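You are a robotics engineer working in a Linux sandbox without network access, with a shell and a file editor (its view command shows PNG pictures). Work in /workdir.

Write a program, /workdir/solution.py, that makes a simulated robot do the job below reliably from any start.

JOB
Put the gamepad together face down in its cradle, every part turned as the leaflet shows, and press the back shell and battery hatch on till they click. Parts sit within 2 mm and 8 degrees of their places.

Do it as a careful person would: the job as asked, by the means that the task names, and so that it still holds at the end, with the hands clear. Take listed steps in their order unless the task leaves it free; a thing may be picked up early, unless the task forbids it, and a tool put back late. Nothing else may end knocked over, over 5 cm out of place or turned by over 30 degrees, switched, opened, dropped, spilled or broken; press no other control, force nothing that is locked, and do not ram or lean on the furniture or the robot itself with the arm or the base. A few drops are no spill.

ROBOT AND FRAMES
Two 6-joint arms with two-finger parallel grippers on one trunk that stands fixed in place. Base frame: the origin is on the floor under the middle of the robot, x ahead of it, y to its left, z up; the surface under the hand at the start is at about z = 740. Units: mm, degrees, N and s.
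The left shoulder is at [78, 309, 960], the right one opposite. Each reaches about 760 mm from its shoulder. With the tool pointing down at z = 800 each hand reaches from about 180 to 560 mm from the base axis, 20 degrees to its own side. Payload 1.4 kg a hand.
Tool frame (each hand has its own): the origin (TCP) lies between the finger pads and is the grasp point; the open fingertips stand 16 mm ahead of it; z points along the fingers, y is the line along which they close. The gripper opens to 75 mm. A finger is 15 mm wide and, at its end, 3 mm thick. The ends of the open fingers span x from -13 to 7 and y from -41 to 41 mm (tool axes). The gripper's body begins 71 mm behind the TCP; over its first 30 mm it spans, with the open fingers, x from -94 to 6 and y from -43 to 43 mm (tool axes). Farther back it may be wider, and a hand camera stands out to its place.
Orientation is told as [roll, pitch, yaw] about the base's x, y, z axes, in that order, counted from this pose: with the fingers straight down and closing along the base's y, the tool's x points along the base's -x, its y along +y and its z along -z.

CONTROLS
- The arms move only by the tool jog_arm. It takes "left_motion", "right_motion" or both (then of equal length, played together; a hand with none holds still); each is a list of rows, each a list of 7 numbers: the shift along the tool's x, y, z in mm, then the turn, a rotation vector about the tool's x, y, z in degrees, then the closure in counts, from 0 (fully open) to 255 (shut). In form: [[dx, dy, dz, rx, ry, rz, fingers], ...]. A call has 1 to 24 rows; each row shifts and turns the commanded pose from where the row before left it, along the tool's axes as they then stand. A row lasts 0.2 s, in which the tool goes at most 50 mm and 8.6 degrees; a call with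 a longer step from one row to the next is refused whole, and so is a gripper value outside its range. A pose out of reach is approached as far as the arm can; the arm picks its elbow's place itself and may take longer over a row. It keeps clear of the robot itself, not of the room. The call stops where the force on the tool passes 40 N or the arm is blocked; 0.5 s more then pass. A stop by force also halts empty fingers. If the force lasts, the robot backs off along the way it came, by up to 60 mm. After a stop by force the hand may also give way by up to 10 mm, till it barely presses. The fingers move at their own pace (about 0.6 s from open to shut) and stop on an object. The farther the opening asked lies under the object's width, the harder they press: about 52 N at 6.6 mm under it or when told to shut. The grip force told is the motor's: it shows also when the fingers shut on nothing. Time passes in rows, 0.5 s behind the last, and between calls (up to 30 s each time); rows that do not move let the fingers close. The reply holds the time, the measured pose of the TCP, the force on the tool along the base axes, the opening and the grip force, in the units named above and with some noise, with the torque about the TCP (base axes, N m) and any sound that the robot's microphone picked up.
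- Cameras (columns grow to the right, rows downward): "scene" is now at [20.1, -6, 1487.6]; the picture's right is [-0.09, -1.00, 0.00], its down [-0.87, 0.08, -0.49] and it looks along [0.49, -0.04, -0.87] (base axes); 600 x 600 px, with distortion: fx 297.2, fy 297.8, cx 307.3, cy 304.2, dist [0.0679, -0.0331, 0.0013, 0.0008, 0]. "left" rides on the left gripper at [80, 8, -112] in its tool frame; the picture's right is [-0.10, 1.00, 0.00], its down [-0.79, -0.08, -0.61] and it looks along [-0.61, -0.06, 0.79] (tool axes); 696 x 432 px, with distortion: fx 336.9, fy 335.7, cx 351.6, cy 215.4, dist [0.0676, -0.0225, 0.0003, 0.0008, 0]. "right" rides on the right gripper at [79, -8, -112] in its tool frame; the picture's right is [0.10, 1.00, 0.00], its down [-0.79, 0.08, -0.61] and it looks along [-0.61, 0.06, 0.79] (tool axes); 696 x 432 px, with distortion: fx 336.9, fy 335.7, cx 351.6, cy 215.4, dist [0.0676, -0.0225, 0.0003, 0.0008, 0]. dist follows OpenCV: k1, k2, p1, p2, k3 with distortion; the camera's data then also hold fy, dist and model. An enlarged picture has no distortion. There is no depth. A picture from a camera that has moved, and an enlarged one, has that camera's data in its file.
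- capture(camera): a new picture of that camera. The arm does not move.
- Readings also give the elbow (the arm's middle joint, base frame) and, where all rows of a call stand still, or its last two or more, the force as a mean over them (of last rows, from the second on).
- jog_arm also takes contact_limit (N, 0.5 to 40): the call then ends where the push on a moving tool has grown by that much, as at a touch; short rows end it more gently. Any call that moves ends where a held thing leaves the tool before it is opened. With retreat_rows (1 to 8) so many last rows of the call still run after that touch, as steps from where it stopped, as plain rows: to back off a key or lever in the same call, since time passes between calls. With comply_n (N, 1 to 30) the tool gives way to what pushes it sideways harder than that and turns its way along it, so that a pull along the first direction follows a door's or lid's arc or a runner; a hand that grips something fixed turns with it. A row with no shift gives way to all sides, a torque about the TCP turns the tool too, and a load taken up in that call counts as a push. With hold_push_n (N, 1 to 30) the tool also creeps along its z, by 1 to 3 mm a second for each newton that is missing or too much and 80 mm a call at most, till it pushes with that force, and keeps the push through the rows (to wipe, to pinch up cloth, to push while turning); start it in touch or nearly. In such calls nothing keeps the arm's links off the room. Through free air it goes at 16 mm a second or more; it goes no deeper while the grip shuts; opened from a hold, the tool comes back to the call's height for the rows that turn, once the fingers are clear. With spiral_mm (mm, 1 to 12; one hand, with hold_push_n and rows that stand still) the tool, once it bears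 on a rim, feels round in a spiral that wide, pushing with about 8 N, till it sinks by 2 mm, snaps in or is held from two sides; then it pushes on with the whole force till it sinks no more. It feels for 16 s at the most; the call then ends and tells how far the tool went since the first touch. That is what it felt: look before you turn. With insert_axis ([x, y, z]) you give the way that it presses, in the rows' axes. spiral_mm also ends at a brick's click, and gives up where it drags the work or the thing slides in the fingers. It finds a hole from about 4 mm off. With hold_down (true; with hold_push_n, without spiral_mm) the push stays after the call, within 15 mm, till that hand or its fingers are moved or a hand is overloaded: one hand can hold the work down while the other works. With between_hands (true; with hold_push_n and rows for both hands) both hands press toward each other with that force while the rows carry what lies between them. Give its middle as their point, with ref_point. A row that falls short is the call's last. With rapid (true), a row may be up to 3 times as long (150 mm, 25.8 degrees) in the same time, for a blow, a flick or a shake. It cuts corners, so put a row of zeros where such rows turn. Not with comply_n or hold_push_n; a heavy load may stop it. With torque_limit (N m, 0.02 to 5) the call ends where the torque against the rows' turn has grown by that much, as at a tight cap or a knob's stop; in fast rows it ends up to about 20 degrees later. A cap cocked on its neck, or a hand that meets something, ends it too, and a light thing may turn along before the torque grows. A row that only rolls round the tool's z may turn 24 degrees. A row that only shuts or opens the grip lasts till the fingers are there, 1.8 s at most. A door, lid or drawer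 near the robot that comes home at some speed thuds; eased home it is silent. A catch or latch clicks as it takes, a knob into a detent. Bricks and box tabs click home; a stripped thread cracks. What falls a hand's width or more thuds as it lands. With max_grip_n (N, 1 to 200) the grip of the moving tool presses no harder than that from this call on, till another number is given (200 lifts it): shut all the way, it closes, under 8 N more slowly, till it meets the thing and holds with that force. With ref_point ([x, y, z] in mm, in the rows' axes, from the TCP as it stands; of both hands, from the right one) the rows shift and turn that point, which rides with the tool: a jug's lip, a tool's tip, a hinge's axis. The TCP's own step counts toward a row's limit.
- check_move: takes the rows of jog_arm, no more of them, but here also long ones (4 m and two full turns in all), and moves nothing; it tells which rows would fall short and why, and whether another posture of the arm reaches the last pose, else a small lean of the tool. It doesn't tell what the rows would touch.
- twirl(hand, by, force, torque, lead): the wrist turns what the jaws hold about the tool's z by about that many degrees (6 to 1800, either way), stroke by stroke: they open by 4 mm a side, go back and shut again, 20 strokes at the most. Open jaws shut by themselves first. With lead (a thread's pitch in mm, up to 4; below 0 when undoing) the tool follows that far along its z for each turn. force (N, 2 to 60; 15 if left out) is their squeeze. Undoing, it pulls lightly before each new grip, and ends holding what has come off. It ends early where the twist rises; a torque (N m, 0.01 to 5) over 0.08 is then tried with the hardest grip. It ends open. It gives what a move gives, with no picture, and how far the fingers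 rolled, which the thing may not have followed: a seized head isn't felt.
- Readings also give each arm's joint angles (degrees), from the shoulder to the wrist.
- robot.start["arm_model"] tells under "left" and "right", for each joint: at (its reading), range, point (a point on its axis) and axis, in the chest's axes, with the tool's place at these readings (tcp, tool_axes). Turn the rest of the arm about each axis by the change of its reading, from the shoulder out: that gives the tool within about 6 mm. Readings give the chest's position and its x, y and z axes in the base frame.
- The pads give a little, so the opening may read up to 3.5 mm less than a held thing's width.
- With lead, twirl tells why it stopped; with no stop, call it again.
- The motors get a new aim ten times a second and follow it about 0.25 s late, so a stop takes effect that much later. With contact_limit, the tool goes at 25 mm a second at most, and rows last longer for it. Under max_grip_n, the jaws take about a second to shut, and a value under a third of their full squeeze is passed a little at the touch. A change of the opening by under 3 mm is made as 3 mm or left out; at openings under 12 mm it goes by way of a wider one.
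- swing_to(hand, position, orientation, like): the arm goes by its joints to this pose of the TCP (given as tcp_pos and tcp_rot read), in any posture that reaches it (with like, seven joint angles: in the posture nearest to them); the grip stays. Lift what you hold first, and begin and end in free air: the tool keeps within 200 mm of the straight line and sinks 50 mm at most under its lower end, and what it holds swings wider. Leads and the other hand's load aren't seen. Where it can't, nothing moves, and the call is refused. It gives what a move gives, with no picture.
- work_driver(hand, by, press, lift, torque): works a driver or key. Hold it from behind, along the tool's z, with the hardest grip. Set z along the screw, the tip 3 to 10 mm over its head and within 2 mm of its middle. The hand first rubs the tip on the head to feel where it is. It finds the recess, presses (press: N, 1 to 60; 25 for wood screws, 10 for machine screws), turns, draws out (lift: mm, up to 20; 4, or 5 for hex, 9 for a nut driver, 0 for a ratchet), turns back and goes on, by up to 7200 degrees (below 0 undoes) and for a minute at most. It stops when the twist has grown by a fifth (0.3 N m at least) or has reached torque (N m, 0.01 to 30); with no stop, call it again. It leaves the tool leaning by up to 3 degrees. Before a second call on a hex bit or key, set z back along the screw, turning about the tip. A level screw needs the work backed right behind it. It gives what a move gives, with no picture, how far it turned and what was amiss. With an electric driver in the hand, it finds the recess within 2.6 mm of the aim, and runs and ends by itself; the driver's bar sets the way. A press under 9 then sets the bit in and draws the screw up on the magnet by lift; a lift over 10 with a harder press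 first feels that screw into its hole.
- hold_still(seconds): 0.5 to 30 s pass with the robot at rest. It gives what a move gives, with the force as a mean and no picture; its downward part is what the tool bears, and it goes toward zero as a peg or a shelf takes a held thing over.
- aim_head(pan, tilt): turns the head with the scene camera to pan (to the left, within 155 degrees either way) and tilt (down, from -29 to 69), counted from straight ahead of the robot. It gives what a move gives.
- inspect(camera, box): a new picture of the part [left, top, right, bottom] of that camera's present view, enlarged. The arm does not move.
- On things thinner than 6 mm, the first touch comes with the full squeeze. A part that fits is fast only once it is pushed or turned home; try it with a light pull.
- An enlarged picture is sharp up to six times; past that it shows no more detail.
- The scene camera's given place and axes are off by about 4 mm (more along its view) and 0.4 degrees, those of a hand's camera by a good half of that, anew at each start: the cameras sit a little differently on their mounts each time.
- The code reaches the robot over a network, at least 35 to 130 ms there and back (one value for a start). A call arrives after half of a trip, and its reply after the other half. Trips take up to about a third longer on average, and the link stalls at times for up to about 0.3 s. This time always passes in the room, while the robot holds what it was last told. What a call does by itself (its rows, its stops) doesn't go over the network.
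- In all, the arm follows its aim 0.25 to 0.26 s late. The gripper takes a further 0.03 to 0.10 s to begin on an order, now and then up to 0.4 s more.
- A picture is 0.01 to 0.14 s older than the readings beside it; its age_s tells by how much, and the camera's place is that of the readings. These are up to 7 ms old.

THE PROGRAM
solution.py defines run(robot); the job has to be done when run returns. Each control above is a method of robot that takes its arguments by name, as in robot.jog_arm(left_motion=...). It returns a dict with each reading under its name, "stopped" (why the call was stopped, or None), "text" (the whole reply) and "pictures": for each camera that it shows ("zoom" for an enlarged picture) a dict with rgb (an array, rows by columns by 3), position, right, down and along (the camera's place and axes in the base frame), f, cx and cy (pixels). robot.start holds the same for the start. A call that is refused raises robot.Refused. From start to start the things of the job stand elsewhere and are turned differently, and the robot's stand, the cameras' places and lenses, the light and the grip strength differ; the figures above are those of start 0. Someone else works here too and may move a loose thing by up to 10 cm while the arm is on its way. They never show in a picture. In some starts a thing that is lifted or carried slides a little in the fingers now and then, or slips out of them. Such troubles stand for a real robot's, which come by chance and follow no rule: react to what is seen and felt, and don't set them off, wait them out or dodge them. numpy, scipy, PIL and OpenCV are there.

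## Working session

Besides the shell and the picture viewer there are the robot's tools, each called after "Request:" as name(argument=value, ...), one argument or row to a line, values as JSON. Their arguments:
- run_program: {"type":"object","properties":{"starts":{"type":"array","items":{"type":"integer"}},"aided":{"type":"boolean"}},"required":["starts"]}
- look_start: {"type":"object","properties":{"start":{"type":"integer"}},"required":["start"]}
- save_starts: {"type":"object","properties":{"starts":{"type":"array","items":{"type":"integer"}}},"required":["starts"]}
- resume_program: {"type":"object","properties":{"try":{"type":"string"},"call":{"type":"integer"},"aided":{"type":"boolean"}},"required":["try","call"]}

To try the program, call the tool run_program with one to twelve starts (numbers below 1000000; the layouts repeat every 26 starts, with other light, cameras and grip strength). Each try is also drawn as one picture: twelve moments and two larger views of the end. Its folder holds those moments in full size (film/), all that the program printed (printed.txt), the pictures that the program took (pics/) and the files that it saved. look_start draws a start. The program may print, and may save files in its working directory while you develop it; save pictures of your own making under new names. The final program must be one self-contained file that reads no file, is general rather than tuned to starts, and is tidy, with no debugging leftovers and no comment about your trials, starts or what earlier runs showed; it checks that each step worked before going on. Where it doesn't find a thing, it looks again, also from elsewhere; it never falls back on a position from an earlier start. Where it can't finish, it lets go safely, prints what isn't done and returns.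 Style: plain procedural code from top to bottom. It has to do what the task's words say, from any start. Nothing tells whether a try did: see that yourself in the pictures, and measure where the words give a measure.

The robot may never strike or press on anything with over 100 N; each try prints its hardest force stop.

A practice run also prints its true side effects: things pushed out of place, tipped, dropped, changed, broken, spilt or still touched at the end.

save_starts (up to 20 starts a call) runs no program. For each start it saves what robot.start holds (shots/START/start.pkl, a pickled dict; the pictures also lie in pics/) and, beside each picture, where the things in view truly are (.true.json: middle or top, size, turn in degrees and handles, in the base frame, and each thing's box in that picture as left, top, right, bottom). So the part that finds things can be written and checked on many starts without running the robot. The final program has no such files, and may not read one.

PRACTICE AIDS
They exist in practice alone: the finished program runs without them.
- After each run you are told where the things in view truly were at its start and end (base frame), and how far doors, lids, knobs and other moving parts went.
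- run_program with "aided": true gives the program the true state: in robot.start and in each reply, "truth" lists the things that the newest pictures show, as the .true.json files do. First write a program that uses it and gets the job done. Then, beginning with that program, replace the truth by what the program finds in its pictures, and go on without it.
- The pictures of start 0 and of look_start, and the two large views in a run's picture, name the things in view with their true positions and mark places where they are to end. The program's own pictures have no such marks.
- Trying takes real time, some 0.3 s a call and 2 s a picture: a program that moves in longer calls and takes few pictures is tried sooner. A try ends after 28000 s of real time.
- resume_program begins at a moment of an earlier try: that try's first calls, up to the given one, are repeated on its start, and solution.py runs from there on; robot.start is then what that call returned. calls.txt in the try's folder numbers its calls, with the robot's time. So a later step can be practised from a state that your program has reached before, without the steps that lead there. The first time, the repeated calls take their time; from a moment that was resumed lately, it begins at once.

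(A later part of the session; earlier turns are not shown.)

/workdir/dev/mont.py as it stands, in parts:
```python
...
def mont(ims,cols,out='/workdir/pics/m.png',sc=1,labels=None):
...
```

```bash
cd /workdir; cat dev/vis.py; cat dev/util.py; cat dev/mont.py
```

```text
from util import *
from scipy.spatial import ConvexHull
def xf(T,P): return np.asarray(P,float)@T[:3,:3].T+T[:3,3]
def lift(poly,z): return np.c_[poly,np.full(len(poly),float(z))]
def circle(x,y,r,n=32):
    a=np.arange(n)*2*np.pi/n; return np.c_[x+r*np.cos(a),y+r*np.sin(a)]
def rect(x,y,a,b,r=0,n=5):
    t=np.linspace(0,np.pi/2,n if r else 1); out=[]
    for k,(sx,sy) in enumerate(((1,1),(-1,1),(-1,-1),(1,-1))):
        out.append(np.c_[x+sx*(a/2-r)+r*np.cos(t+k*np.pi/2),y+sy*(b/2-r)+r*np.sin(t+k*np.pi/2)])
    return np.vstack(out)
def solid(pts,edges='all',colour=None):
    pts=np.asarray(pts,float); H=ConvexHull(pts); E=[]
    for i,(tri,nb) in enumerate(zip(H.simplices,H.neighbors)):
        for k,j in enumerate(nb):
            n1,n2=H.equations[i,:3],H.equations[j,:3]
            if i<j and n1@n2<0.99999 and edges: E.append(np.r_[pts[tri[k-1]],pts[tri[k-2]],n1,n2,edges=='all' and n1@n2<0.6,0])
    _,k=np.unique(H.equations.round(4),axis=0,return_index=True)
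    return dict(pts=pts[H.vertices],planes=H.equations[k],edges=np.reshape(E,(-1,14)),colour=colour)
def prism(poly,z0,z1,edges='all',colour=None): return solid(np.vstack([lift(poly,z0),lift(poly,z1)]),edges,colour)
def marks(P,normal=(0,0,1),closed=True,sunk=0):
    Q=np.roll(P,-1,0); E=np.c_[P,Q,np.tile(np.r_[normal,normal,1,sunk],(len(P),1))]
    return E if closed else E[:-1]
def model(solids,lines=(),holes=()):
    return dict(solids=solids,edges=np.vstack([s['edges'] for s in solids]+list(lines)),holes=list(holes),
        planes=np.vstack([s['planes'] for s in solids]) if solids else np.zeros((0,4)),first=np.cumsum([0]+[len(s['planes']) for s in solids[:-1]]))
def hidden(M,P,eye,shrink=0.12):
    if not M['solids'] or not len(P): return np.zeros(len(P),bool)
    a=(P@M['planes'][:,:3].T+M['planes'][:,3]+shrink).astype(np.float32); b=(M['planes'][:,:3]@eye+M['planes'][:,3]+shrink).astype(np.float32)
    t=a/(a-b+1e-9)
    t0=np.maximum.reduceat(np.where(a>0,np.where(b>0,2,t),0),M['first'],axis=1)
    t1=np.minimum.reduceat(np.where((a<=0)&(b>0),t,1),M['first'],axis=1)
    return (t0<t1).any(1)
def edge_points(M,T,p,blockers=(),gap=7,grow=0.6,most=500):
    """visible edge samples of M at pose T: points and tangents in M's frame"""
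    eye=xf(inv(T),p['position']); E=M['edges']; v=eye-E[:,:3]
    f1=(v*E[:,6:9]).sum(1)>0; f2=(v*E[:,9:12]).sum(1)>0
    E=E[(f1!=f2)|(f1&(E[:,12]>0))]
    a,b=project(p,xf(T,E[:,:3])),project(p,xf(T,E[:,3:6])); H,W=p['rgb'].shape[:2]
    k=(np.maximum(a,b)>0).all(1)&(np.minimum(a,b)<[W,H]).all(1); E=E[k]; L=np.linalg.norm(a[k]-b[k],axis=1); S=np.cumsum(L)
    if not len(S): return np.zeros((0,3)),np.zeros((0,3))
    gap=max(gap,S[-1]/most/2); s=np.arange(gap/2,S[-1],gap); i=np.searchsorted(S,s); E=E[i]
    D=E[:,3:6]-E[:,:3]; P=E[:,3:6]-D*((S[i]-s)/L[i])[:,None]; D/=np.linalg.norm(D,axis=1)[:,None]
    uv=project(p,xf(T,P)); ok=((uv>3)&(uv<[W-4,H-4])).all(1)
    for j in np.nonzero(E[:,13])[0]:
        top=P[j]+(eye-P[j])*E[j,13]/(eye[2]-P[j,2])
        ok[j]&=any(cv2.pointPolygonTest(h,(top[0],top[1]),True)>0.3 for h in M['holes'])
    P,D=P[ok],D[ok]; ok=~hidden(M,P,eye)
    for B,TB in blockers:
        ok[ok]=~hidden(B,xf(inv(TB)@T,P[ok]),xf(inv(TB),p['position']),-grow)
    return P[ok],D[ok]
def tone(p):
    if 'tone' not in p: p['tone']=cv2.GaussianBlur(np.log(p['rgb'].astype(np.float32)+25),(0,0),0.8)
    return p['tone']
def profiles(p,uv,n,R):
    s=np.arange(-R-1,R+2); t=n[:,::-1]*[1,-1]; v=0
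    for k in (-2,0,2):
        g=((uv+k*t)[:,None]+s[None,:,None]*n[:,None]).astype(np.float32)
        v=v+cv2.remap(tone(p),g[...,0],g[...,1],cv2.INTER_LINEAR,borderMode=cv2.BORDER_REPLICATE)
    return np.linalg.norm(v[:,2:]-v[:,:-2],axis=2)/6
def measure(p,X,Dw,R,floor=0.012):
    uv=project(p,X); t=project(p,X+0.1*Dw)-uv; n=t[:,::-1]*[1,-1]/(np.linalg.norm(t,axis=1)[:,None]+1e-9)
    G=profiles(p,uv,n,R); a,b,c=G[:,:-2],G[:,1:-1],G[:,2:]
    peak=(b>a)&(b>=c)&(b>floor); off=np.arange(-R+1,R)+np.where(peak,0.5*(a-c)/np.minimum(a-2*b+c,-1e-9),0)
    return uv,n,off,np.where(peak,b/(b+0.05),0)
def nudge(T,d,c):
    R=Rot.from_rotvec(d[3:],degrees=True).as_matrix(); return frame(R,c-R@c+d[:3])@T
def gap6(T,T0,c):
    D=T@inv(T0); return np.r_[xf(D,c)-c,Rot.from_matrix(D[:3,:3]).as_rotvec(degrees=True)]
def fit(M,T,views,info,blockers=(),reach=(10,5,2.5),T0=None,gap=7):
    """refine the pose T of M; info: prior's inverse covariance about T0 (shift of the middle, turn in degrees)"""
    T0=T if T0 is None else T0
    for R in reach:
        data=[]
        for p in views:
            P,D=edge_points(M,T,p,blockers,gap)
            if len(P): data.append((p,P,*measure(p,xf(T,P),D@T[:3,:3].T,int(R)+3)))
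        if not data: return T0,0,0,info
        for sig in (R/2,R/2.5,R/3.2,R/4):
            sig=max(sig,0.8); c=T0[:3,3]; A=info.copy(); g=-info@gap6(T,T0,c); hit=[];tot=0
            for p,P,uv,n,off,w in data:
                X=xf(T,P); u=project(p,X); now=((u-uv)*n).sum(1)
                Jx=np.stack([((project(p,X+e*0.01)-u)*n).sum(1)*100 for e in np.eye(3)],1)
                Jm=np.c_[Jx,np.radians(np.cross(X-c,Jx))]
                d=off-now[:,None]; k=w*np.exp(-0.5*(d/sig)**2); i=np.arange(len(P)); j=k.argmax(1); r,k=d[i,j],k[i,j]
                hit.append((w*np.exp(-0.5*(d/1.2)**2)).max(1)); k=k/sig**2*0.5
                A+=Jm.T@(Jm*k[:,None]); g+=Jm.T@(k*r)
            T=nudge(T,np.linalg.solve(A,g),c)
    hit=np.concatenate(hit)
    return T,hit.mean(),len(hit),A
def prior(*s): return np.diag(1/np.array(s,float)**2)
def oriented(p,scale):
    key=('ori',scale)
    if key not in p:
        im=cv2.resize(tone(p),None,fx=1/scale,fy=1/scale,interpolation=cv2.INTER_AREA) if scale>1 else tone(p)
        gx,gy=cv2.Sobel(im,-1,1,0)/8,cv2.Sobel(im,-1,0,1)/8; xx,yy,xy=(gx*gx).sum(2),(gy*gy).sum(2),(gx*gy).sum(2)
        m=np.sqrt(xx+yy)+1e-6; w=m/(m+0.08)/m**2
        p[key]=np.dstack([(xx-yy)*w,2*xy*w])
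    return p[key]
def slide(M,T,p,R,blockers=(),scale=2,turns=(0,)):
    """best shift of M across the picture within R px"""
    O=oriented(p,scale); r=int(R/scale)+1; best=(-9,T); O=cv2.copyMakeBorder(O,r+2,r+2,r+2,r+2,cv2.BORDER_CONSTANT)
    for a in turns:
        v=T[:3,3]-p['position']; Ta=nudge(T,np.r_[0,0,0,v/np.linalg.norm(v)*a],T[:3,3])
        P,D=edge_points(M,Ta,p,blockers,gap=3*scale,most=200)
        if len(P)<5: continue
        X=xf(Ta,P); uv=project(p,X); t=project(p,X+0.1*D@Ta[:3,:3].T)-uv; ang=2*np.arctan2(t[:,0],-t[:,1]); S=0
        for (u,v),cs,sn in zip(np.round((uv+0.5)/scale-0.5).astype(int)+2,np.cos(ang),np.sin(ang)):
            w=O[v:v+2*r+1,u:u+2*r+1]; S=S+w[...,0]*cs+w[...,1]*sn
        S=S/len(P); j,i=np.unravel_index(S.argmax(),S.shape)
        if S[j,i]>best[0]:
            m=uv.mean(0); d0,d1=ray(p,[m,m+(np.array([i,j])-r)*scale]); k=np.cross(d0,d1)/np.linalg.norm(d0)/np.linalg.norm(d1)
            best=(S[j,i],nudge(Ta,np.r_[0,0,0,np.degrees(k)],p['position']))
    return best[1],best[0]
def draw(p,items,im=None,g=0.75,blockers=()):
    im=gam(p['rgb'],g) if im is None else im
    for M,T,*col in items:
        P,D=edge_points(M,T,p,blockers,gap=4,most=1500)
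        if len(P):
            for u,v in project(p,xf(T,P)): cv2.circle(im,(int(round(u*16)),int(round(v*16))),8,col[0] if col else (255,0,0),-1,cv2.LINE_AA,4)
    return im
from k1 import *
from mont import mont,gam
import json,glob
np.set_printoptions(precision=2,suppress=True,linewidth=200)
def loadpic(path):
    p=json.load(open(path.replace('.png','.json'))); p['rgb']=cv2.imread(path)[...,::-1].copy()
    for k in ('position','right','down','along'): p[k]=np.array(p[k],float)
    return p
def setpose(p,T): p['right'],p['down'],p['along'],p['position']=T[:3,0].copy(),T[:3,1].copy(),T[:3,2].copy(),T[:3,3].copy()
def rectify(p,c,half,z,res,grid=10,T=np.eye(4)):
    xs=c[0]+half[0]-np.arange(int(2*half[0]/res))*res; ys=c[1]+half[1]-np.arange(int(2*half[1]/res))*res
    X,Y=np.meshgrid(xs,ys,indexing='ij'); W=np.c_[X.ravel(),Y.ravel(),np.full(X.size,z)]@T[:3,:3].T+T[:3,3]
    uv=project(p,W).reshape(*X.shape,2).astype(np.float32)
    im=cv2.remap(p['rgb'],uv[...,0],uv[...,1],cv2.INTER_CUBIC)
    if grid:
        o=im.copy()
        for x in np.arange(np.ceil(xs[-1]/grid),np.floor(xs[0]/grid)+1)*grid:
            r=int(round((xs[0]-x)/res)); cv2.line(o,(0,r),(im.shape[1],r),(255,255,0),1); cv2.putText(im,f'{x:.0f}',(0,r),0,0.4,(255,255,0),1);cv2.putText(o,f'{x:.0f}',(0,r),0,0.4,(255,255,0),1)
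        for y in np.arange(np.ceil(ys[-1]/grid),np.floor(ys[0]/grid)+1)*grid:
            k=int(round((ys[0]-y)/res)); cv2.line(o,(k,0),(k,im.shape[0]),(255,255,0),1); cv2.putText(im,f'{y:.0f}',(k,12),0,0.4,(255,255,0),1);cv2.putText(o,f'{y:.0f}',(k,12),0,0.4,(255,255,0),1)
        im=cv2.addWeighted(im,0.75,o,0.25,0)
    return im
def ray(p,uv):
    uv=np.atleast_2d(uv).astype(float)
    if 'dist' in p: x=cv2.undistortPoints(uv[:,None],np.array([[p['f'],0,p['cx']],[0,p['fy'],p['cy']],[0,0,1]]),np.array(p['dist'],float))[:,0]
    else: x=(uv-[p['cx'],p['cy']])/p['f']
    return np.c_[x,np.ones(len(x))]@campose(p)[:3,:3].T
def onplane(p,uv,z):
    d=ray(p,uv); return p['position']+d*((z-p['position'][2])/d[:,2:])
import pickle,sys,cv2,numpy as np
def mont(ims,cols,out='/workdir/pics/m.png',sc=1,labels=None):
    H=max(i.shape[0] for i in ims);W=max(i.shape[1] for i in ims); t=[]
    for k,i in enumerate(ims):
        if i.ndim==2: i=np.dstack([i]*3)
        a=np.zeros((H,W,3),np.uint8); a[:i.shape[0],:i.shape[1]]=i
        if sc!=1: a=cv2.resize(a,None,fx=sc,fy=sc,interpolation=cv2.INTER_AREA if sc<1 else cv2.INTER_CUBIC)
        if labels is not None: cv2.putText(a,str(labels[k]),(4,16),0,0.55,(255,255,0),1,cv2.LINE_AA)
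        t.append(a)
    while len(t)%cols: t.append(t[0]*0)
    cv2.imwrite(out,np.vstack([np.hstack(t[i:i+cols]) for i in range(0,len(t),cols)])[...,::-1])
def gam(im,g=0.65): return (255*(im/255.)**g).astype(np.uint8)
if __name__=='__main__':
    s,L,P=pickle.load(open(f'/workdir/runs/{sys.argv[1]}/log.pkl','rb'))
    ids=[int(a) for a in sys.argv[2].split(',')]
    g=float(sys.argv[5]) if len(sys.argv)>5 else 1
    mont([gam(P[i]['rgb'],g) for i in ids],int(sys.argv[3]),'/workdir/pics/'+(sys.argv[6] if len(sys.argv)>6 else 'm')+'.png',sc=float(sys.argv[4]) if len(sys.argv)>4 else 1,labels=ids)
```

```bash
cd /workdir; cat dev/ba3.py dev/ba1.py dev/bundle.py dev/an5.py dev/an6.py; ls runs/003_start0 runs/003_start0/pics; cat shots/0/pics/000_scene.true.json | head -c 3000
```

```text
from bundle import *
from ba1 import P,cross
HALF=[(32,26),(32,45),(31.6,56),(29.7,64),(27.5,68),(23.3,72.4),(18.3,75.3),(10.7,78),(2,79.7),(-12,81.2),(-24,82.3),(-33,82.8),(-42,82.7),(-54,81.4),(-60.5,79.3),(-67,75.2),(-69.8,71.3),(-71.5,64.5),(-71.3,60),(-68.5,53.2),(-64.5,49.5),(-57,45.5),(-50,42.2),(-41,38.2),(-37,35),(-34,30),(-33.1,22.5)]
def inset(poly,d):
    t=np.roll(poly,-1,0)-poly; n=t[:,::-1]*[-1,1]/np.linalg.norm(t,axis=1)[:,None]; m=n+np.roll(n,1,0)
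    return poly+d*m/(m*n).sum(1)[:,None]
def lathe(x,y,prof,n=24,edges='sil'): return solid(np.vstack([lift(circle(x,y,r,n),z) for r,z in prof]),edges)
def shell(zw=9,zl=11.5,o1=2.1,o2=3.3,pr=1.5,ph=12,pc=2,pt=0.5,sh=10,sx=27,sy=41,sr=1.5,bx=-23,by=30,br=2,bh=17,bc=2,ax=15,ay=61,cx=-15,cy=31,ex=10,ey=16,mx=-43,my=63,mi=19,mj=19,mw=1.3,mh=4,gy=26,**v):
    H=np.array(HALF,float); H[0,1]=gy
    O=np.vstack([H,H[::-1]*[1,-1]]); N=inset(O,1)-O
    for k,d in v.items(): i=int(k[1:]); H[i]+=N[i]*d
    O=np.vstack([H,H[::-1]*[1,-1]]); A,B=inset(O,o1),inset(O,o2); n=len(O)
    cs=[(13,46),(0,59),(0,33),(-13,46)]
    holes=[circle(9,0,5.45)]+[circle(*c,5.45) for c in cs]+[rect(-6,11,5.5,12.55),rect(-6,-11,5.5,12.55),cross(0,-46,13.26,4.58)]
    lines=[marks(lift(h,0)) for h in holes]+[marks(lift(h,-3),sunk=3) for h in holes]+[marks(lift(circle(*c,rr),0)) for c in cs for rr in (6.77,7.54)]
    S=[]
    for i in range(n):
        j=(i+1)%n; k=[i,j]
        if i in (0,1,n-3,n-2): continue
        S+=[prism(np.vstack([O[k],B[k]]),-3,zw,None),prism(np.vstack([A[k],B[k]]),zw-1,zl,None)]
        lines+=[marks(lift(C[k],z),closed=False) for C,z in ((O,zw),(A,zw),(A,zl),(B,zl),(B,0))]
    for s in (1,-1):
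        for x,y,r,h,c in ((ax,ay,pr,ph,pc),(cx,cy,pr,ph,pc),(ex,ey,pr,ph,pc),(sx,sy,sr,sh,pc),(bx,by,br,bh,bc)):
            S.append(lathe(x,s*y,[(r,-0.5),(r,h-c),(pt,h)],16))
        a,b=rect(mx,s*my,mi,mj),rect(mx,s*my,mi+2*mw,mj+2*mw)
        S+=[prism(np.vstack([a[[i,i-1]],b[[i,i-1]]]),-0.5,mh,None) for i in range(4)]
        lines+=[marks(lift(C,z)) for C in (a,b) for z in (0,mh)]
    S.append(prism(rect(0,0,60,150),-1.2,-0.2,None)) if 0 else None
    M=model(S,lines,[h.astype(np.float32) for h in holes]); M['edges']=M['edges'][M['edges'][:,[2,5]].max(1)!=-0.5]; M['H']=H
    return M
if __name__=='__main__':
    V=pickle.load(open('views6.pkl','rb'))
    G=[dict(views=P[i+2:i+4],T=T) for i,T in V.items()]
    import inspect
    par={k:v.default for k,v in inspect.signature(shell).parameters.items() if k!='v'}
    par=bundle(shell,par,list(par),G,reach=(9,6,4,2.5))
    par.update({f'v{i}':0 for i in range(len(HALF))})
    par=bundle(shell,par,[f'v{i}' for i in range(len(HALF))]+['o1','o2','zw','zl'],G,reach=(3,2.5))
    pickle.dump(par,open('shellpar.pkl','wb'));pickle.dump({i:g['T'] for i,g in zip(V,G)},open('views6.pkl','wb'))
    M=shell(**par); print(M['H'].round(1).tolist())
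    mont([draw(P[i],[(M,G[k]['T'])]) for i,k in ((6,1),(7,1),(14,3),(49,8))],2)
from vis import *
from scipy.optimize import least_squares
s,L,P=pickle.load(open('../runs/006_start0/log.pkl','rb'))
def cross(x,y,a,b): return np.array([(a,b),(b,b),(b,a),(-b,a),(-b,b),(-a,b),(-a,-b),(-b,-b),(-b,-a),(b,-a),(b,-b),(a,-b)])+[x,y]
def plate(hx=9,cy=46,cd=13,r=5.35,mx=-6,my=11,ma=5.6,mb=12.6,da=13.3,db=4.6,th=2,r1=6.7,r2=7.4):
    cs=[(cd,cy),(0,cy+cd),(0,cy-cd),(-cd,cy)]
    holes=[circle(hx,0,r)]+[circle(*c,r) for c in cs]+[rect(mx,my,ma,mb),rect(mx,-my,ma,mb),cross(0,-cy,da,db)]
    return model([],[marks(lift(h,0)) for h in holes]+[marks(lift(h,-th),sunk=th) for h in holes]+[marks(lift(circle(*c,rr),0)) for c in cs for rr in (r1,r2)],[h.astype(np.float32) for h in holes])
if __name__=='__main__':
    M=plate(); T0=frame(np.eye(3),[471,-30,760]); ims=[];out={}
    for i in [0,4,8,12,16,20,39,43,47,51]:
        v=P[i+1:i+4]
        T,sc=slide(M,T0,v[0],90,turns=(-6,-3,0,3,6))
        T,q,n,A=fit(M,T,v[:1],prior(10,10,10,4,4,4))
        T,q,n,A=fit(M,T,v,prior(10,10,10,4,4,4))
        print(i,sc,q,n,gap6(T,T0,T0[:3,3]),np.sqrt(np.diag(np.linalg.inv(A))))
        ims.append(draw(v[0],[(M,T)])); out[i]=T
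    mont(ims,3,sc=0.6); pickle.dump(out,open('views6.pkl','wb'))
from vis import *
def closest(E,P,D):
    a=E[:,:3]; d=E[:,3:6]-a; L=np.linalg.norm(d,axis=1); u=d/L[:,None]; out=np.zeros_like(P)
    for s in range(0,len(P),300):
        p=P[s:s+300]; t=np.clip(p@u.T-(a*u).sum(1),0,L); Q=a[None]+t[...,None]*u[None]
        dist=np.linalg.norm(Q-p[:,None],axis=2)+5*(1-np.abs(D[s:s+300]@u.T))
        out[s:s+300]=Q[np.arange(len(p)),dist.argmin(1)]
    return out
def bundle(build,par,free,groups,reach=(6,4,3,2.5),poseprior=prior(10,10,10,4,4,4),ps=1.0,verbose=True):
    """groups: list of dict(views,T,blockers[,info])"""
    par=dict(par); par0=dict(par); nf=len(free)
    for R in reach:
        M=build(**par); Ms=[build(**{**par,k:par[k]+0.02}) for k in free]; data=[]
        for gi,G in enumerate(groups):
            for p in G['views']:
                P,D=edge_points(M,G['T'],p,G.get('blockers',()),gap=6)
                if len(P)<3: continue
                uv,n,off,w=measure(p,xf(G['T'],P),D@G['T'][:3,:3].T,int(R)+3); X=xf(G['T'],P)
                Jx=np.stack([((project(p,X+e*0.01)-uv)*n).sum(1)*100 for e in np.eye(3)],1); c=G['T'][:3,3]
                Jm=np.zeros((len(P),nf+6*len(groups))); Jm[:,nf+6*gi:nf+6*gi+6]=np.c_[Jx,np.radians(np.cross(X-c,Jx))]
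                for k,Mk in enumerate(Ms): Jm[:,k]=(((closest(Mk['edges'],P,D)-P)@G['T'][:3,:3].T/0.02).clip(-3,3)*Jx).sum(1)
                data.append((Jm,off,w))
        Jm=np.vstack([d[0] for d in data]); off=np.vstack([d[1] for d in data]); w=np.vstack([d[2] for d in data]); x=np.zeros(Jm.shape[1])
        for it in range(8):
            sig=max(0.7,R/(2+it*0.3)); d=off-(Jm@x)[:,None]; k=w*np.exp(-0.5*(d/sig)**2); i=np.arange(len(d)); j=k.argmax(1); r,k=d[i,j],k[i,j]/sig**2
            A=Jm.T@(Jm*k[:,None]); g=Jm.T@(k*r)
            A[:nf,:nf]+=np.eye(nf)/ps**2; g[:nf]-=(x[:nf]+np.array([par[k]-par0[k] for k in free]))/ps**2
            for gi,G in enumerate(groups):
                sl=slice(nf+6*gi,nf+6*gi+6); I=G.get('info',poseprior); A[sl,sl]+=I; g[sl]-=I@x[sl]
            x+=np.linalg.solve(A,g)
        for k,v in zip(free,x): par[k]+=v
        for gi,G in enumerate(groups): G['T']=nudge(G['T'],x[nf+6*gi:nf+6*gi+6],G['T'][:3,3])
    sd=np.sqrt(np.diag(np.linalg.inv(A)))
    if verbose: print('rms',np.sqrt((k*r*r).sum()/k.sum()) if 0 else '',' '.join(f'{k}={par[k]:.2f}({s:.2f})' for k,s in zip(free,sd)))
    return par
from vis import *
from scipy.optimize import least_squares
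O=pickle.load(open('poses7.pkl','rb'))
def grav(h,q):
    T,Pj,A=fk(h,q,True)
    ms=[(1.47,2,(Pj[1]+Pj[2])/2),(0.98,3,(Pj[2]+Pj[3])/2),(0.47,4,(Pj[3]+Pj[4])/2),(0.4,5,Pj[4]),(0.7,6,xf(T,[-40,0,-100]))]
    return np.array([sum(m*A[j]@np.cross((c-Pj[j])/1000,[0,0,-9.81]) for m,k,c in ms if k>j) for j in range(6)])
if __name__=='__main__':
  for h in SIDE:
    D=[o for o in O if o['h']==h and o['tag']=='rand' and o['q']>0.45]
    G=np.array([grav(h,o['j']) for o in D]); print(h,len(D),G.mean(0),G.std(0))
    def res(x,raw=False):
        out=[]
        S=nudge(frame(np.eye(3),[470,-30,760]),np.r_[x[6:9],0,0,0],np.array([470,-30,760]))
        for o,g in zip(D,G):
            q=o['j']+x[:6]+(x[15:21]*g if len(x)>15 else 0)+(x[21:27]*np.tanh(g/0.05) if len(x)>21 else 0)
            C=fk(h,q)@o['mount']@nudge(np.eye(4),x[9:15],np.zeros(3))
            Tp=o['cam']@inv(C)@S; d=gap6(o['T'],Tp,o['T'][:3,3])
            out.append(d if raw else d/[.3,.3,.3,.1,.1,.1])
        return np.array(out) if raw else np.r_[np.ravel(out),x[:6]/3,x[6:9]/2,x[9:12]/2,x[12:15]/.3,x[15:]/1]
    for n in (15,21,27):
        x=least_squares(res,np.zeros(n)).x; print(n,'off',x[:6],'shell',x[6:9],'mount',x[9:15],x[15:21],x[21:]); print('   rms',res(x,True).std(0))
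    x=least_squares(res,np.zeros(21)).x
    S=frame(np.eye(3),np.array([470,-30,760])+x[6:9]); mt=D[0]['mount']@nudge(np.eye(4),x[9:15],np.zeros(3))
    if h=='right':
      for o in [o for o in O if o['tag']=='stair'][::2]:
        Tt=S@inv(o['T'])@o['cam']@inv(mt); qt=ik(h,Tt); print(o['j'],qt-o['j']-x[:6]-x[15:21]*grav(h,o['j']),gap6(Tt,fk(h,o['j']+x[:6]+x[15:21]*grav(h,o['j'])),Tt[:3,3])[:3])
from an5 import *
for h in SIDE:
    D=[o for o in O if o['h']==h and o['tag']=='rand']
    for a,b in zip(D,D[1:]): b['dir']=np.sign(b['j']-a['j'])
    D=[o for o in D[1:] if o['q']>0.535]
    G=np.array([grav(h,o['j']) for o in D]); Q=np.array([o['j'] for o in D]); print(h,len(D)); Qm=Q.mean(0)
    for use in ('b','bg','bgs','bgst'):
        def res(x,raw=False):
            out=[]
            S=frame(np.eye(3),np.array([470,-30,760])+x[6:9])
            for o,g in zip(D,G):
                q=o['j']+x[:6]-x[15:21]*o['dir']+('g' in use)*x[21:27]*g+('s' in use)*x[27:33]*(o['j']-Qm)/57+('t' in use)*x[33:39]*np.tanh(g/0.03)
                C=fk(h,q)@o['mount']@nudge(np.eye(4),x[9:15],np.zeros(3))
                Tp=o['cam']@inv(C)@S; d=gap6(o['T'],Tp,o['T'][:3,3])
                out.append(d if raw==1 else ik(h,S@inv(o['T'])@o['cam']@inv(o['mount']@nudge(np.eye(4),x[9:15],np.zeros(3))))-q if raw==2 else d/[.3,.3,.3,.1,.1,.1])
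            return np.array(out) if raw else np.r_[np.ravel(out),x[:6]/3,x[6:9]/[.5,.5,2],x[9:12]/2,x[12:15]/.3,x[15:]/1]
        x=least_squares(res,np.zeros(39),loss='soft_l1').x; print(use,'off',x[:6],'shell',x[6:9],'mount',x[9:15],'\n   bl',x[15:21],'grav',x[21:27],'scale',x[27:33],'tanh',x[33:]); print('   rms',res(x,True).std(0),np.median(np.abs(res(x,True)),0))
    if h=='left':
        for o,r,g in zip(D,res(x,2),G): print(o['j'].round(),o['dir'].astype(int),g[3:].round(2),r)
runs/003_start0:
calls.txt
film
film.png
pics
printed.txt
solution.py

runs/003_start0/pics:
000_left.json
000_left.png
000_right.json
000_right.png
000_scene.json
000_scene.png
002_scene.json
002_scene.png
003_zoom.json
003_zoom.png
004_zoom.json
004_zoom.png
005_zoom.json
005_zoom.png
006_zoom.json
006_zoom.png
007_zoom.json
007_zoom.png
008_zoom.json
008_zoom.png
009_zoom.json
009_zoom.png
010_zoom.json
010_zoom.png
{"time_s": 0.0, "things": [{"name": "pad button", "centre": [373.0, 71.0, 757.0], "size": [13.0, 13.0, 14.0], "yaw": -142.0, "tilt": 0, "foot_top_z": [750.0, 764.0], "box": [264, 322, 269, 328]}, {"name": "pad button", "centre": [369.0, 248.0, 757.0], "size": [13.0, 13.0, 14.0], "yaw": 126.0, "tilt": 0, "foot_top_z": [750.0, 764.0], "box": [196, 328, 202, 334]}, {"name": "pad button", "centre": [615.0, 226.0, 757.0], "size": [13.0, 13.0, 14.0], "yaw": 110.0, "tilt": 0, "foot_top_z": [750.0, 764.0], "box": [212, 254, 217, 260]}, {"name": "home button", "centre": [534.0, -22.0, 757.0], "size": [13.0, 13.0, 14.0], "yaw": 8.0, "tilt": 0, "foot_top_z": [750.0, 764.0], "box": [295, 271, 300, 276]}, {"name": "pad button", "centre": [505.0, 213.0, 757.0], "size": [13.0, 13.0, 14.0], "yaw": -83.0, "tilt": 0, "foot_top_z": [750.0, 764.0], "box": [214, 285, 219, 290]}, {"name": "large contact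 pad", "centre": [550.0, 195.0, 759.0], "size": [40.0, 40.0, 5.0], "yaw": -82.0, "tilt": 0, "foot_top_z": [757.0, 762.0], "box": [216, 267, 231, 281]}, {"name": "shoulder button", "centre": [637.0, 255.0, 756.0], "size": [26.0, 12.0, 13.0], "yaw": -3.0, "tilt": 0, "foot_top_z": [750.0, 763.0], "box": [202, 248, 208, 258]}, {"name": "rumble motor", "centre": [397.0, -165.0, 758.0], "size": [18.0, 25.0, 16.0], "yaw": -80.0, "tilt": 0, "foot_top_z": [750.0, 766.0], "box": [348, 306, 356, 314]}, {"name": "menu button", "centre": [434.0, 247.0, 757.0], "size": [15.0, 9.0, 13.0], "yaw": 6.0, "tilt": 0, "foot_top_z": [750.0, 763.0]}, {"name": "large contact pad", "centre": [550.0, 125.0, 759.0], "size": [40.0, 40.0, 5.0], "yaw": -102.0, "tilt": 0, "foot_top_z": [757.0, 762.0], "box": [240, 266, 255, 279]}, {"name": "shoulder button", "centre": [603.0, 88.0, 756.0], "size": [26.0, 12.0, 13.0], "yaw": 79.0, "tilt": 0, "foot_top_z": [750.0, 763.0], "box": [256, 254, 265, 260]}, {"name": "rumble motor", "centre": [377.0, -230.0, 758.0], "size": [18.0, 25.0, 16.0], "yaw": -138.0, "tilt": 0, "foot_top_z": [750.0, 766.0], "box": [373, 309, 382, 319]}, {"name": "direction pad", "centre": [510.0, 254.0, 757.0], "size": [31.0, 30.0, 14.0], "yaw": 42.0, "tilt": 0, "foot_top_z": [750.0, 764.0], "box": [196, 281, 208, 292]}, {"name": "small contact pad", "centre": [615.0, 165.0, 759.0], "size": [42.0, 29.0, 5.0], "yaw": -98.0, "tilt": 0, "foot_top_z": [757.0, 762.0], "box": [227, 251, 242, 260]}, {"name": "gamepad circuit board", "centre": [600.0, -65.0, 760.0], "size": [128.0, 50.0, 6.0], "yaw": -86.0, "tilt": 0, "foot_top_z": [757.0, 763.0], "box": [288, 246, 331, 264]}, {"name": "penlight cell", "centre": [444.0, -201.0, 760.0], "size": [50.0, 14.0, 14.0], "yaw": 96.0, "tilt": 8, "foot_top_z":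 [750.0, 771.0], "box": [356, 291, 371, 297]}]}
```

View /workdir/start0/pics/000_scene.png

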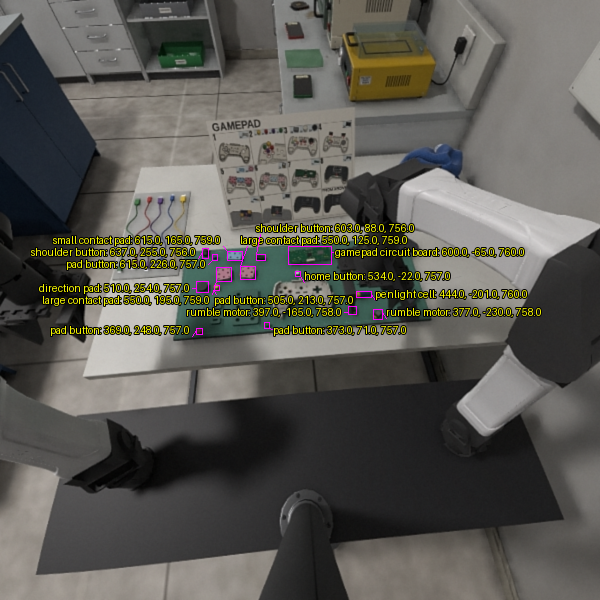

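```bash
cd /workdir/dev; export OMP_NUM_THREADS=1 OPENBLAS_NUM_THREADS=1; python3 -c "
from util import *
ims=[cv2.imread(f'../runs/003_start0/pics/{i:03d}_zoom.png')[...,::-1] for i in range(3,11)]
for i in range(3,11): print(i,json.load(open(f'../runs/003_start0/pics/{i:03d}_zoom.json'))['f'])
mont(ims[:6],3,sc=0.9,labels=range(3,9))
"; cat ../runs/003_start0/solution.py; python3 mont.py 006_start0 24,25,26,27,28,29,30,31,32,33,34,35 3 0.75 0.7 m2
```

```text
3 1057.6
4 2256.8
5 2252.0
6 2247.2
7 2240.1
8 1288.6
9 1202.5
10 2233.0
import numpy as np, pickle
def run(robot):
    print(robot.start.get('truth'))
    r = robot.jog_arm(right_motion=[[0,-40,0,0,0,0,0]]*6)
    print(r['text'])
    print(r.keys())
    r = robot.capture(camera='scene')
    print(r['text'])
    for box in ([200,100,370,240],[205,108,285,188],[280,105,360,185],[205,160,285,240],[280,155,360,235],[170,235,310,345],[290,230,440,345],[265,265,345,325]):
        r = robot.inspect(camera='scene', box=box)
        print(r['text'])
        print({k:(v if k!='rgb' else v.shape) for k,v in r['pictures']['zoom'].items()})
    print(r.get('truth'))
```

View /workdir/pics/m.png

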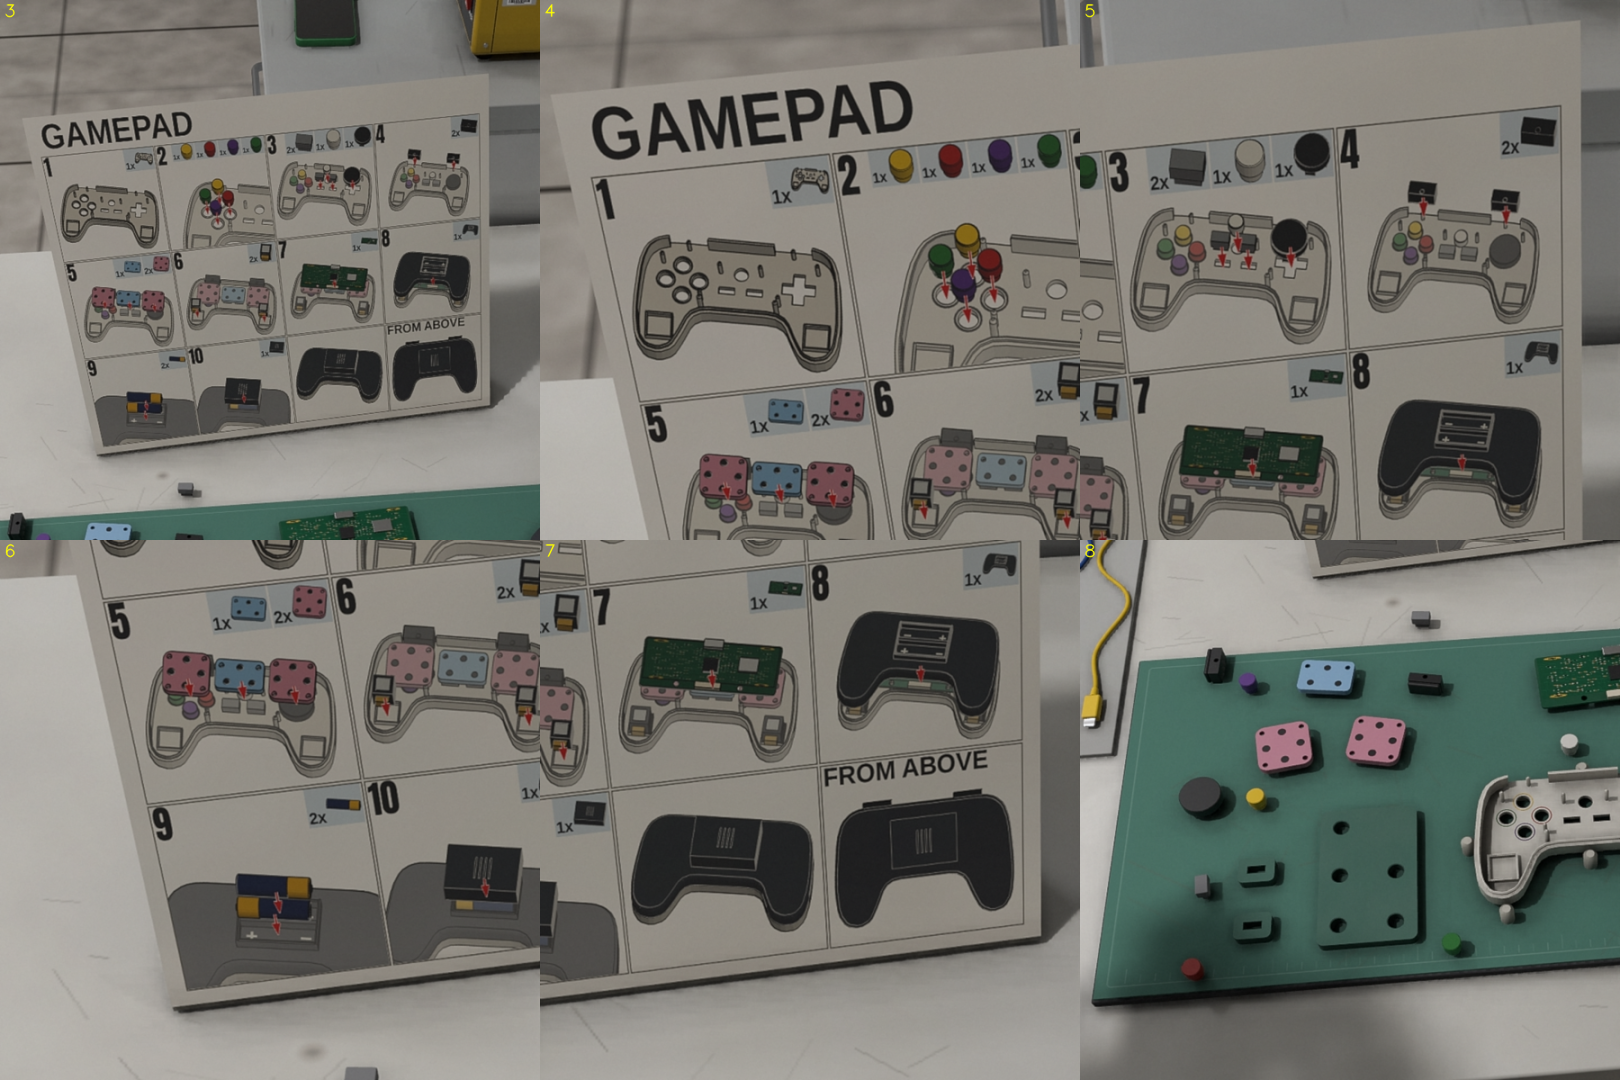

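View /workdir/pics/m2.png

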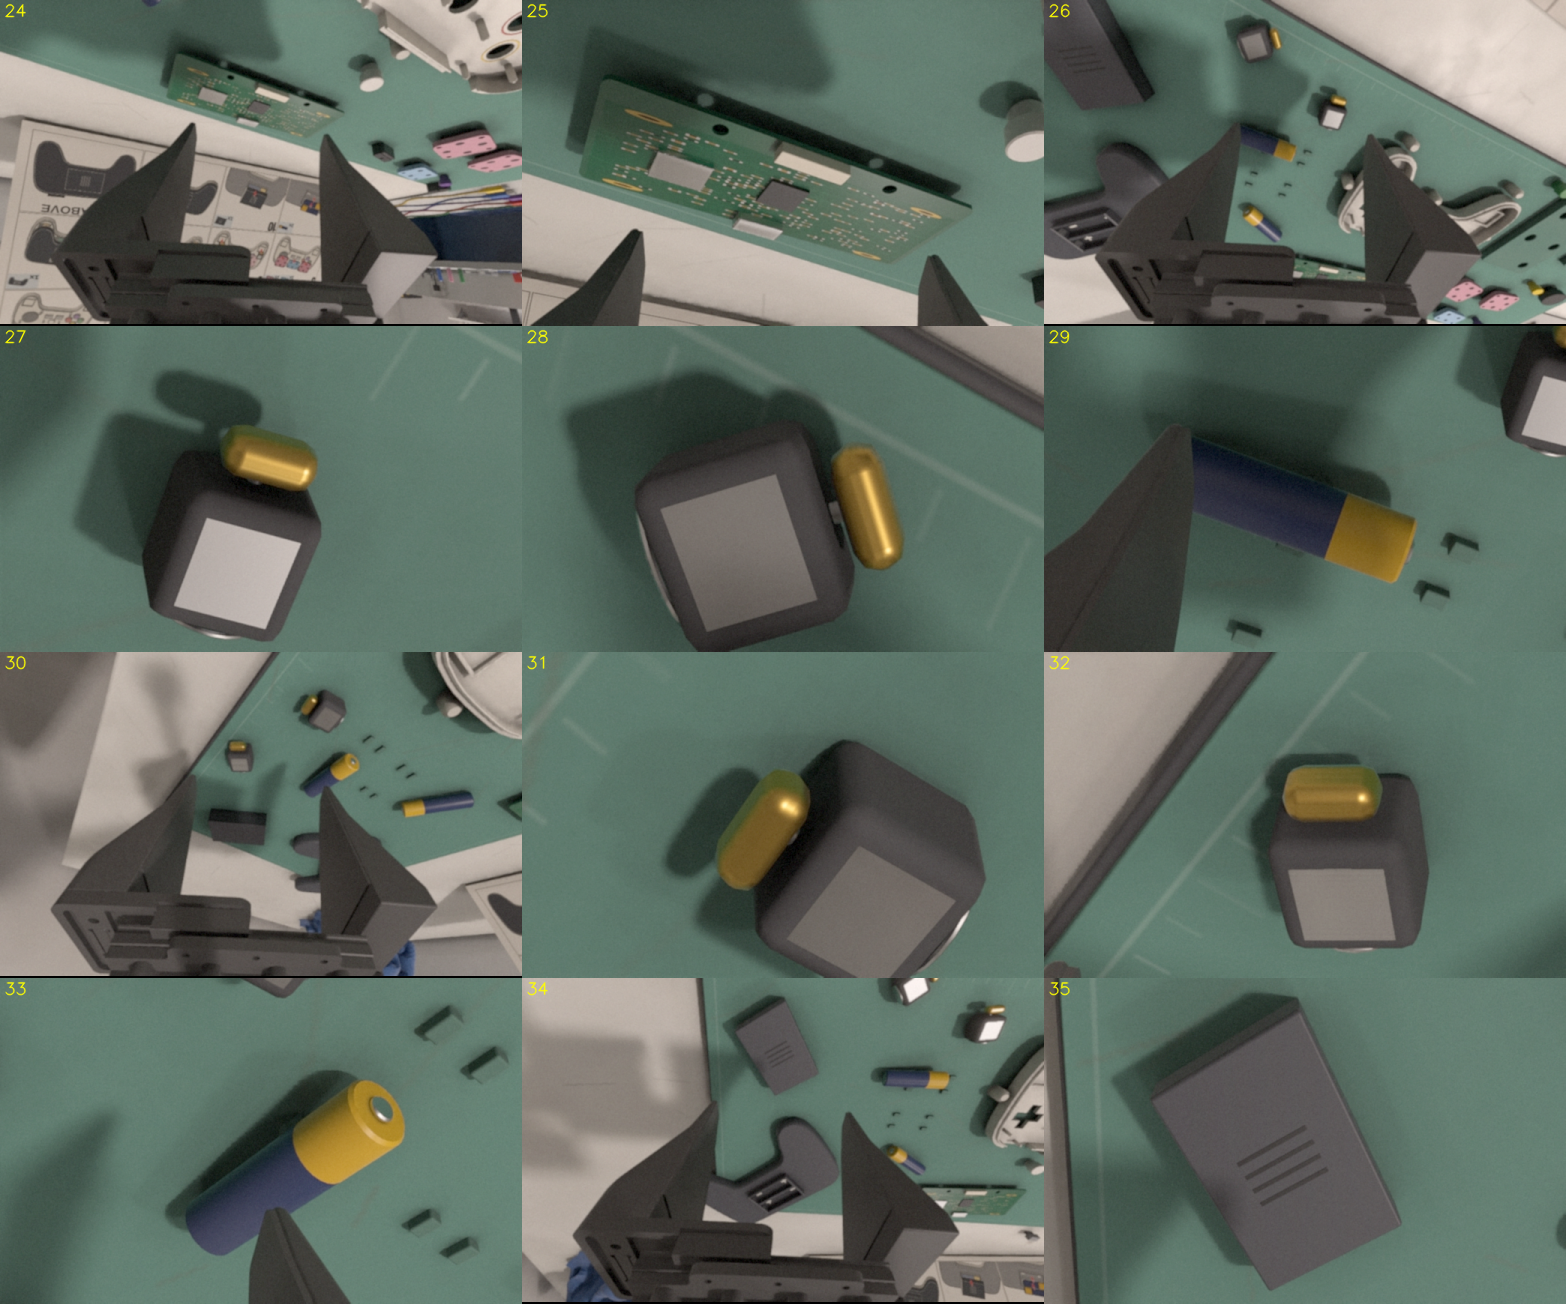

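```bash
cd /workdir/dev; export OMP_NUM_THREADS=1 OPENBLAS_NUM_THREADS=1; python3 mont.py 006_start0 36,37,38,56,57,58,60,62,63,64,6,14 3 0.75 0.7 m; python3 mont.py 006_start0 65,66,67,68,69,70,71,72,73,74,75,76 3 0.6 0.6 m2
```

```text
(no output)
```

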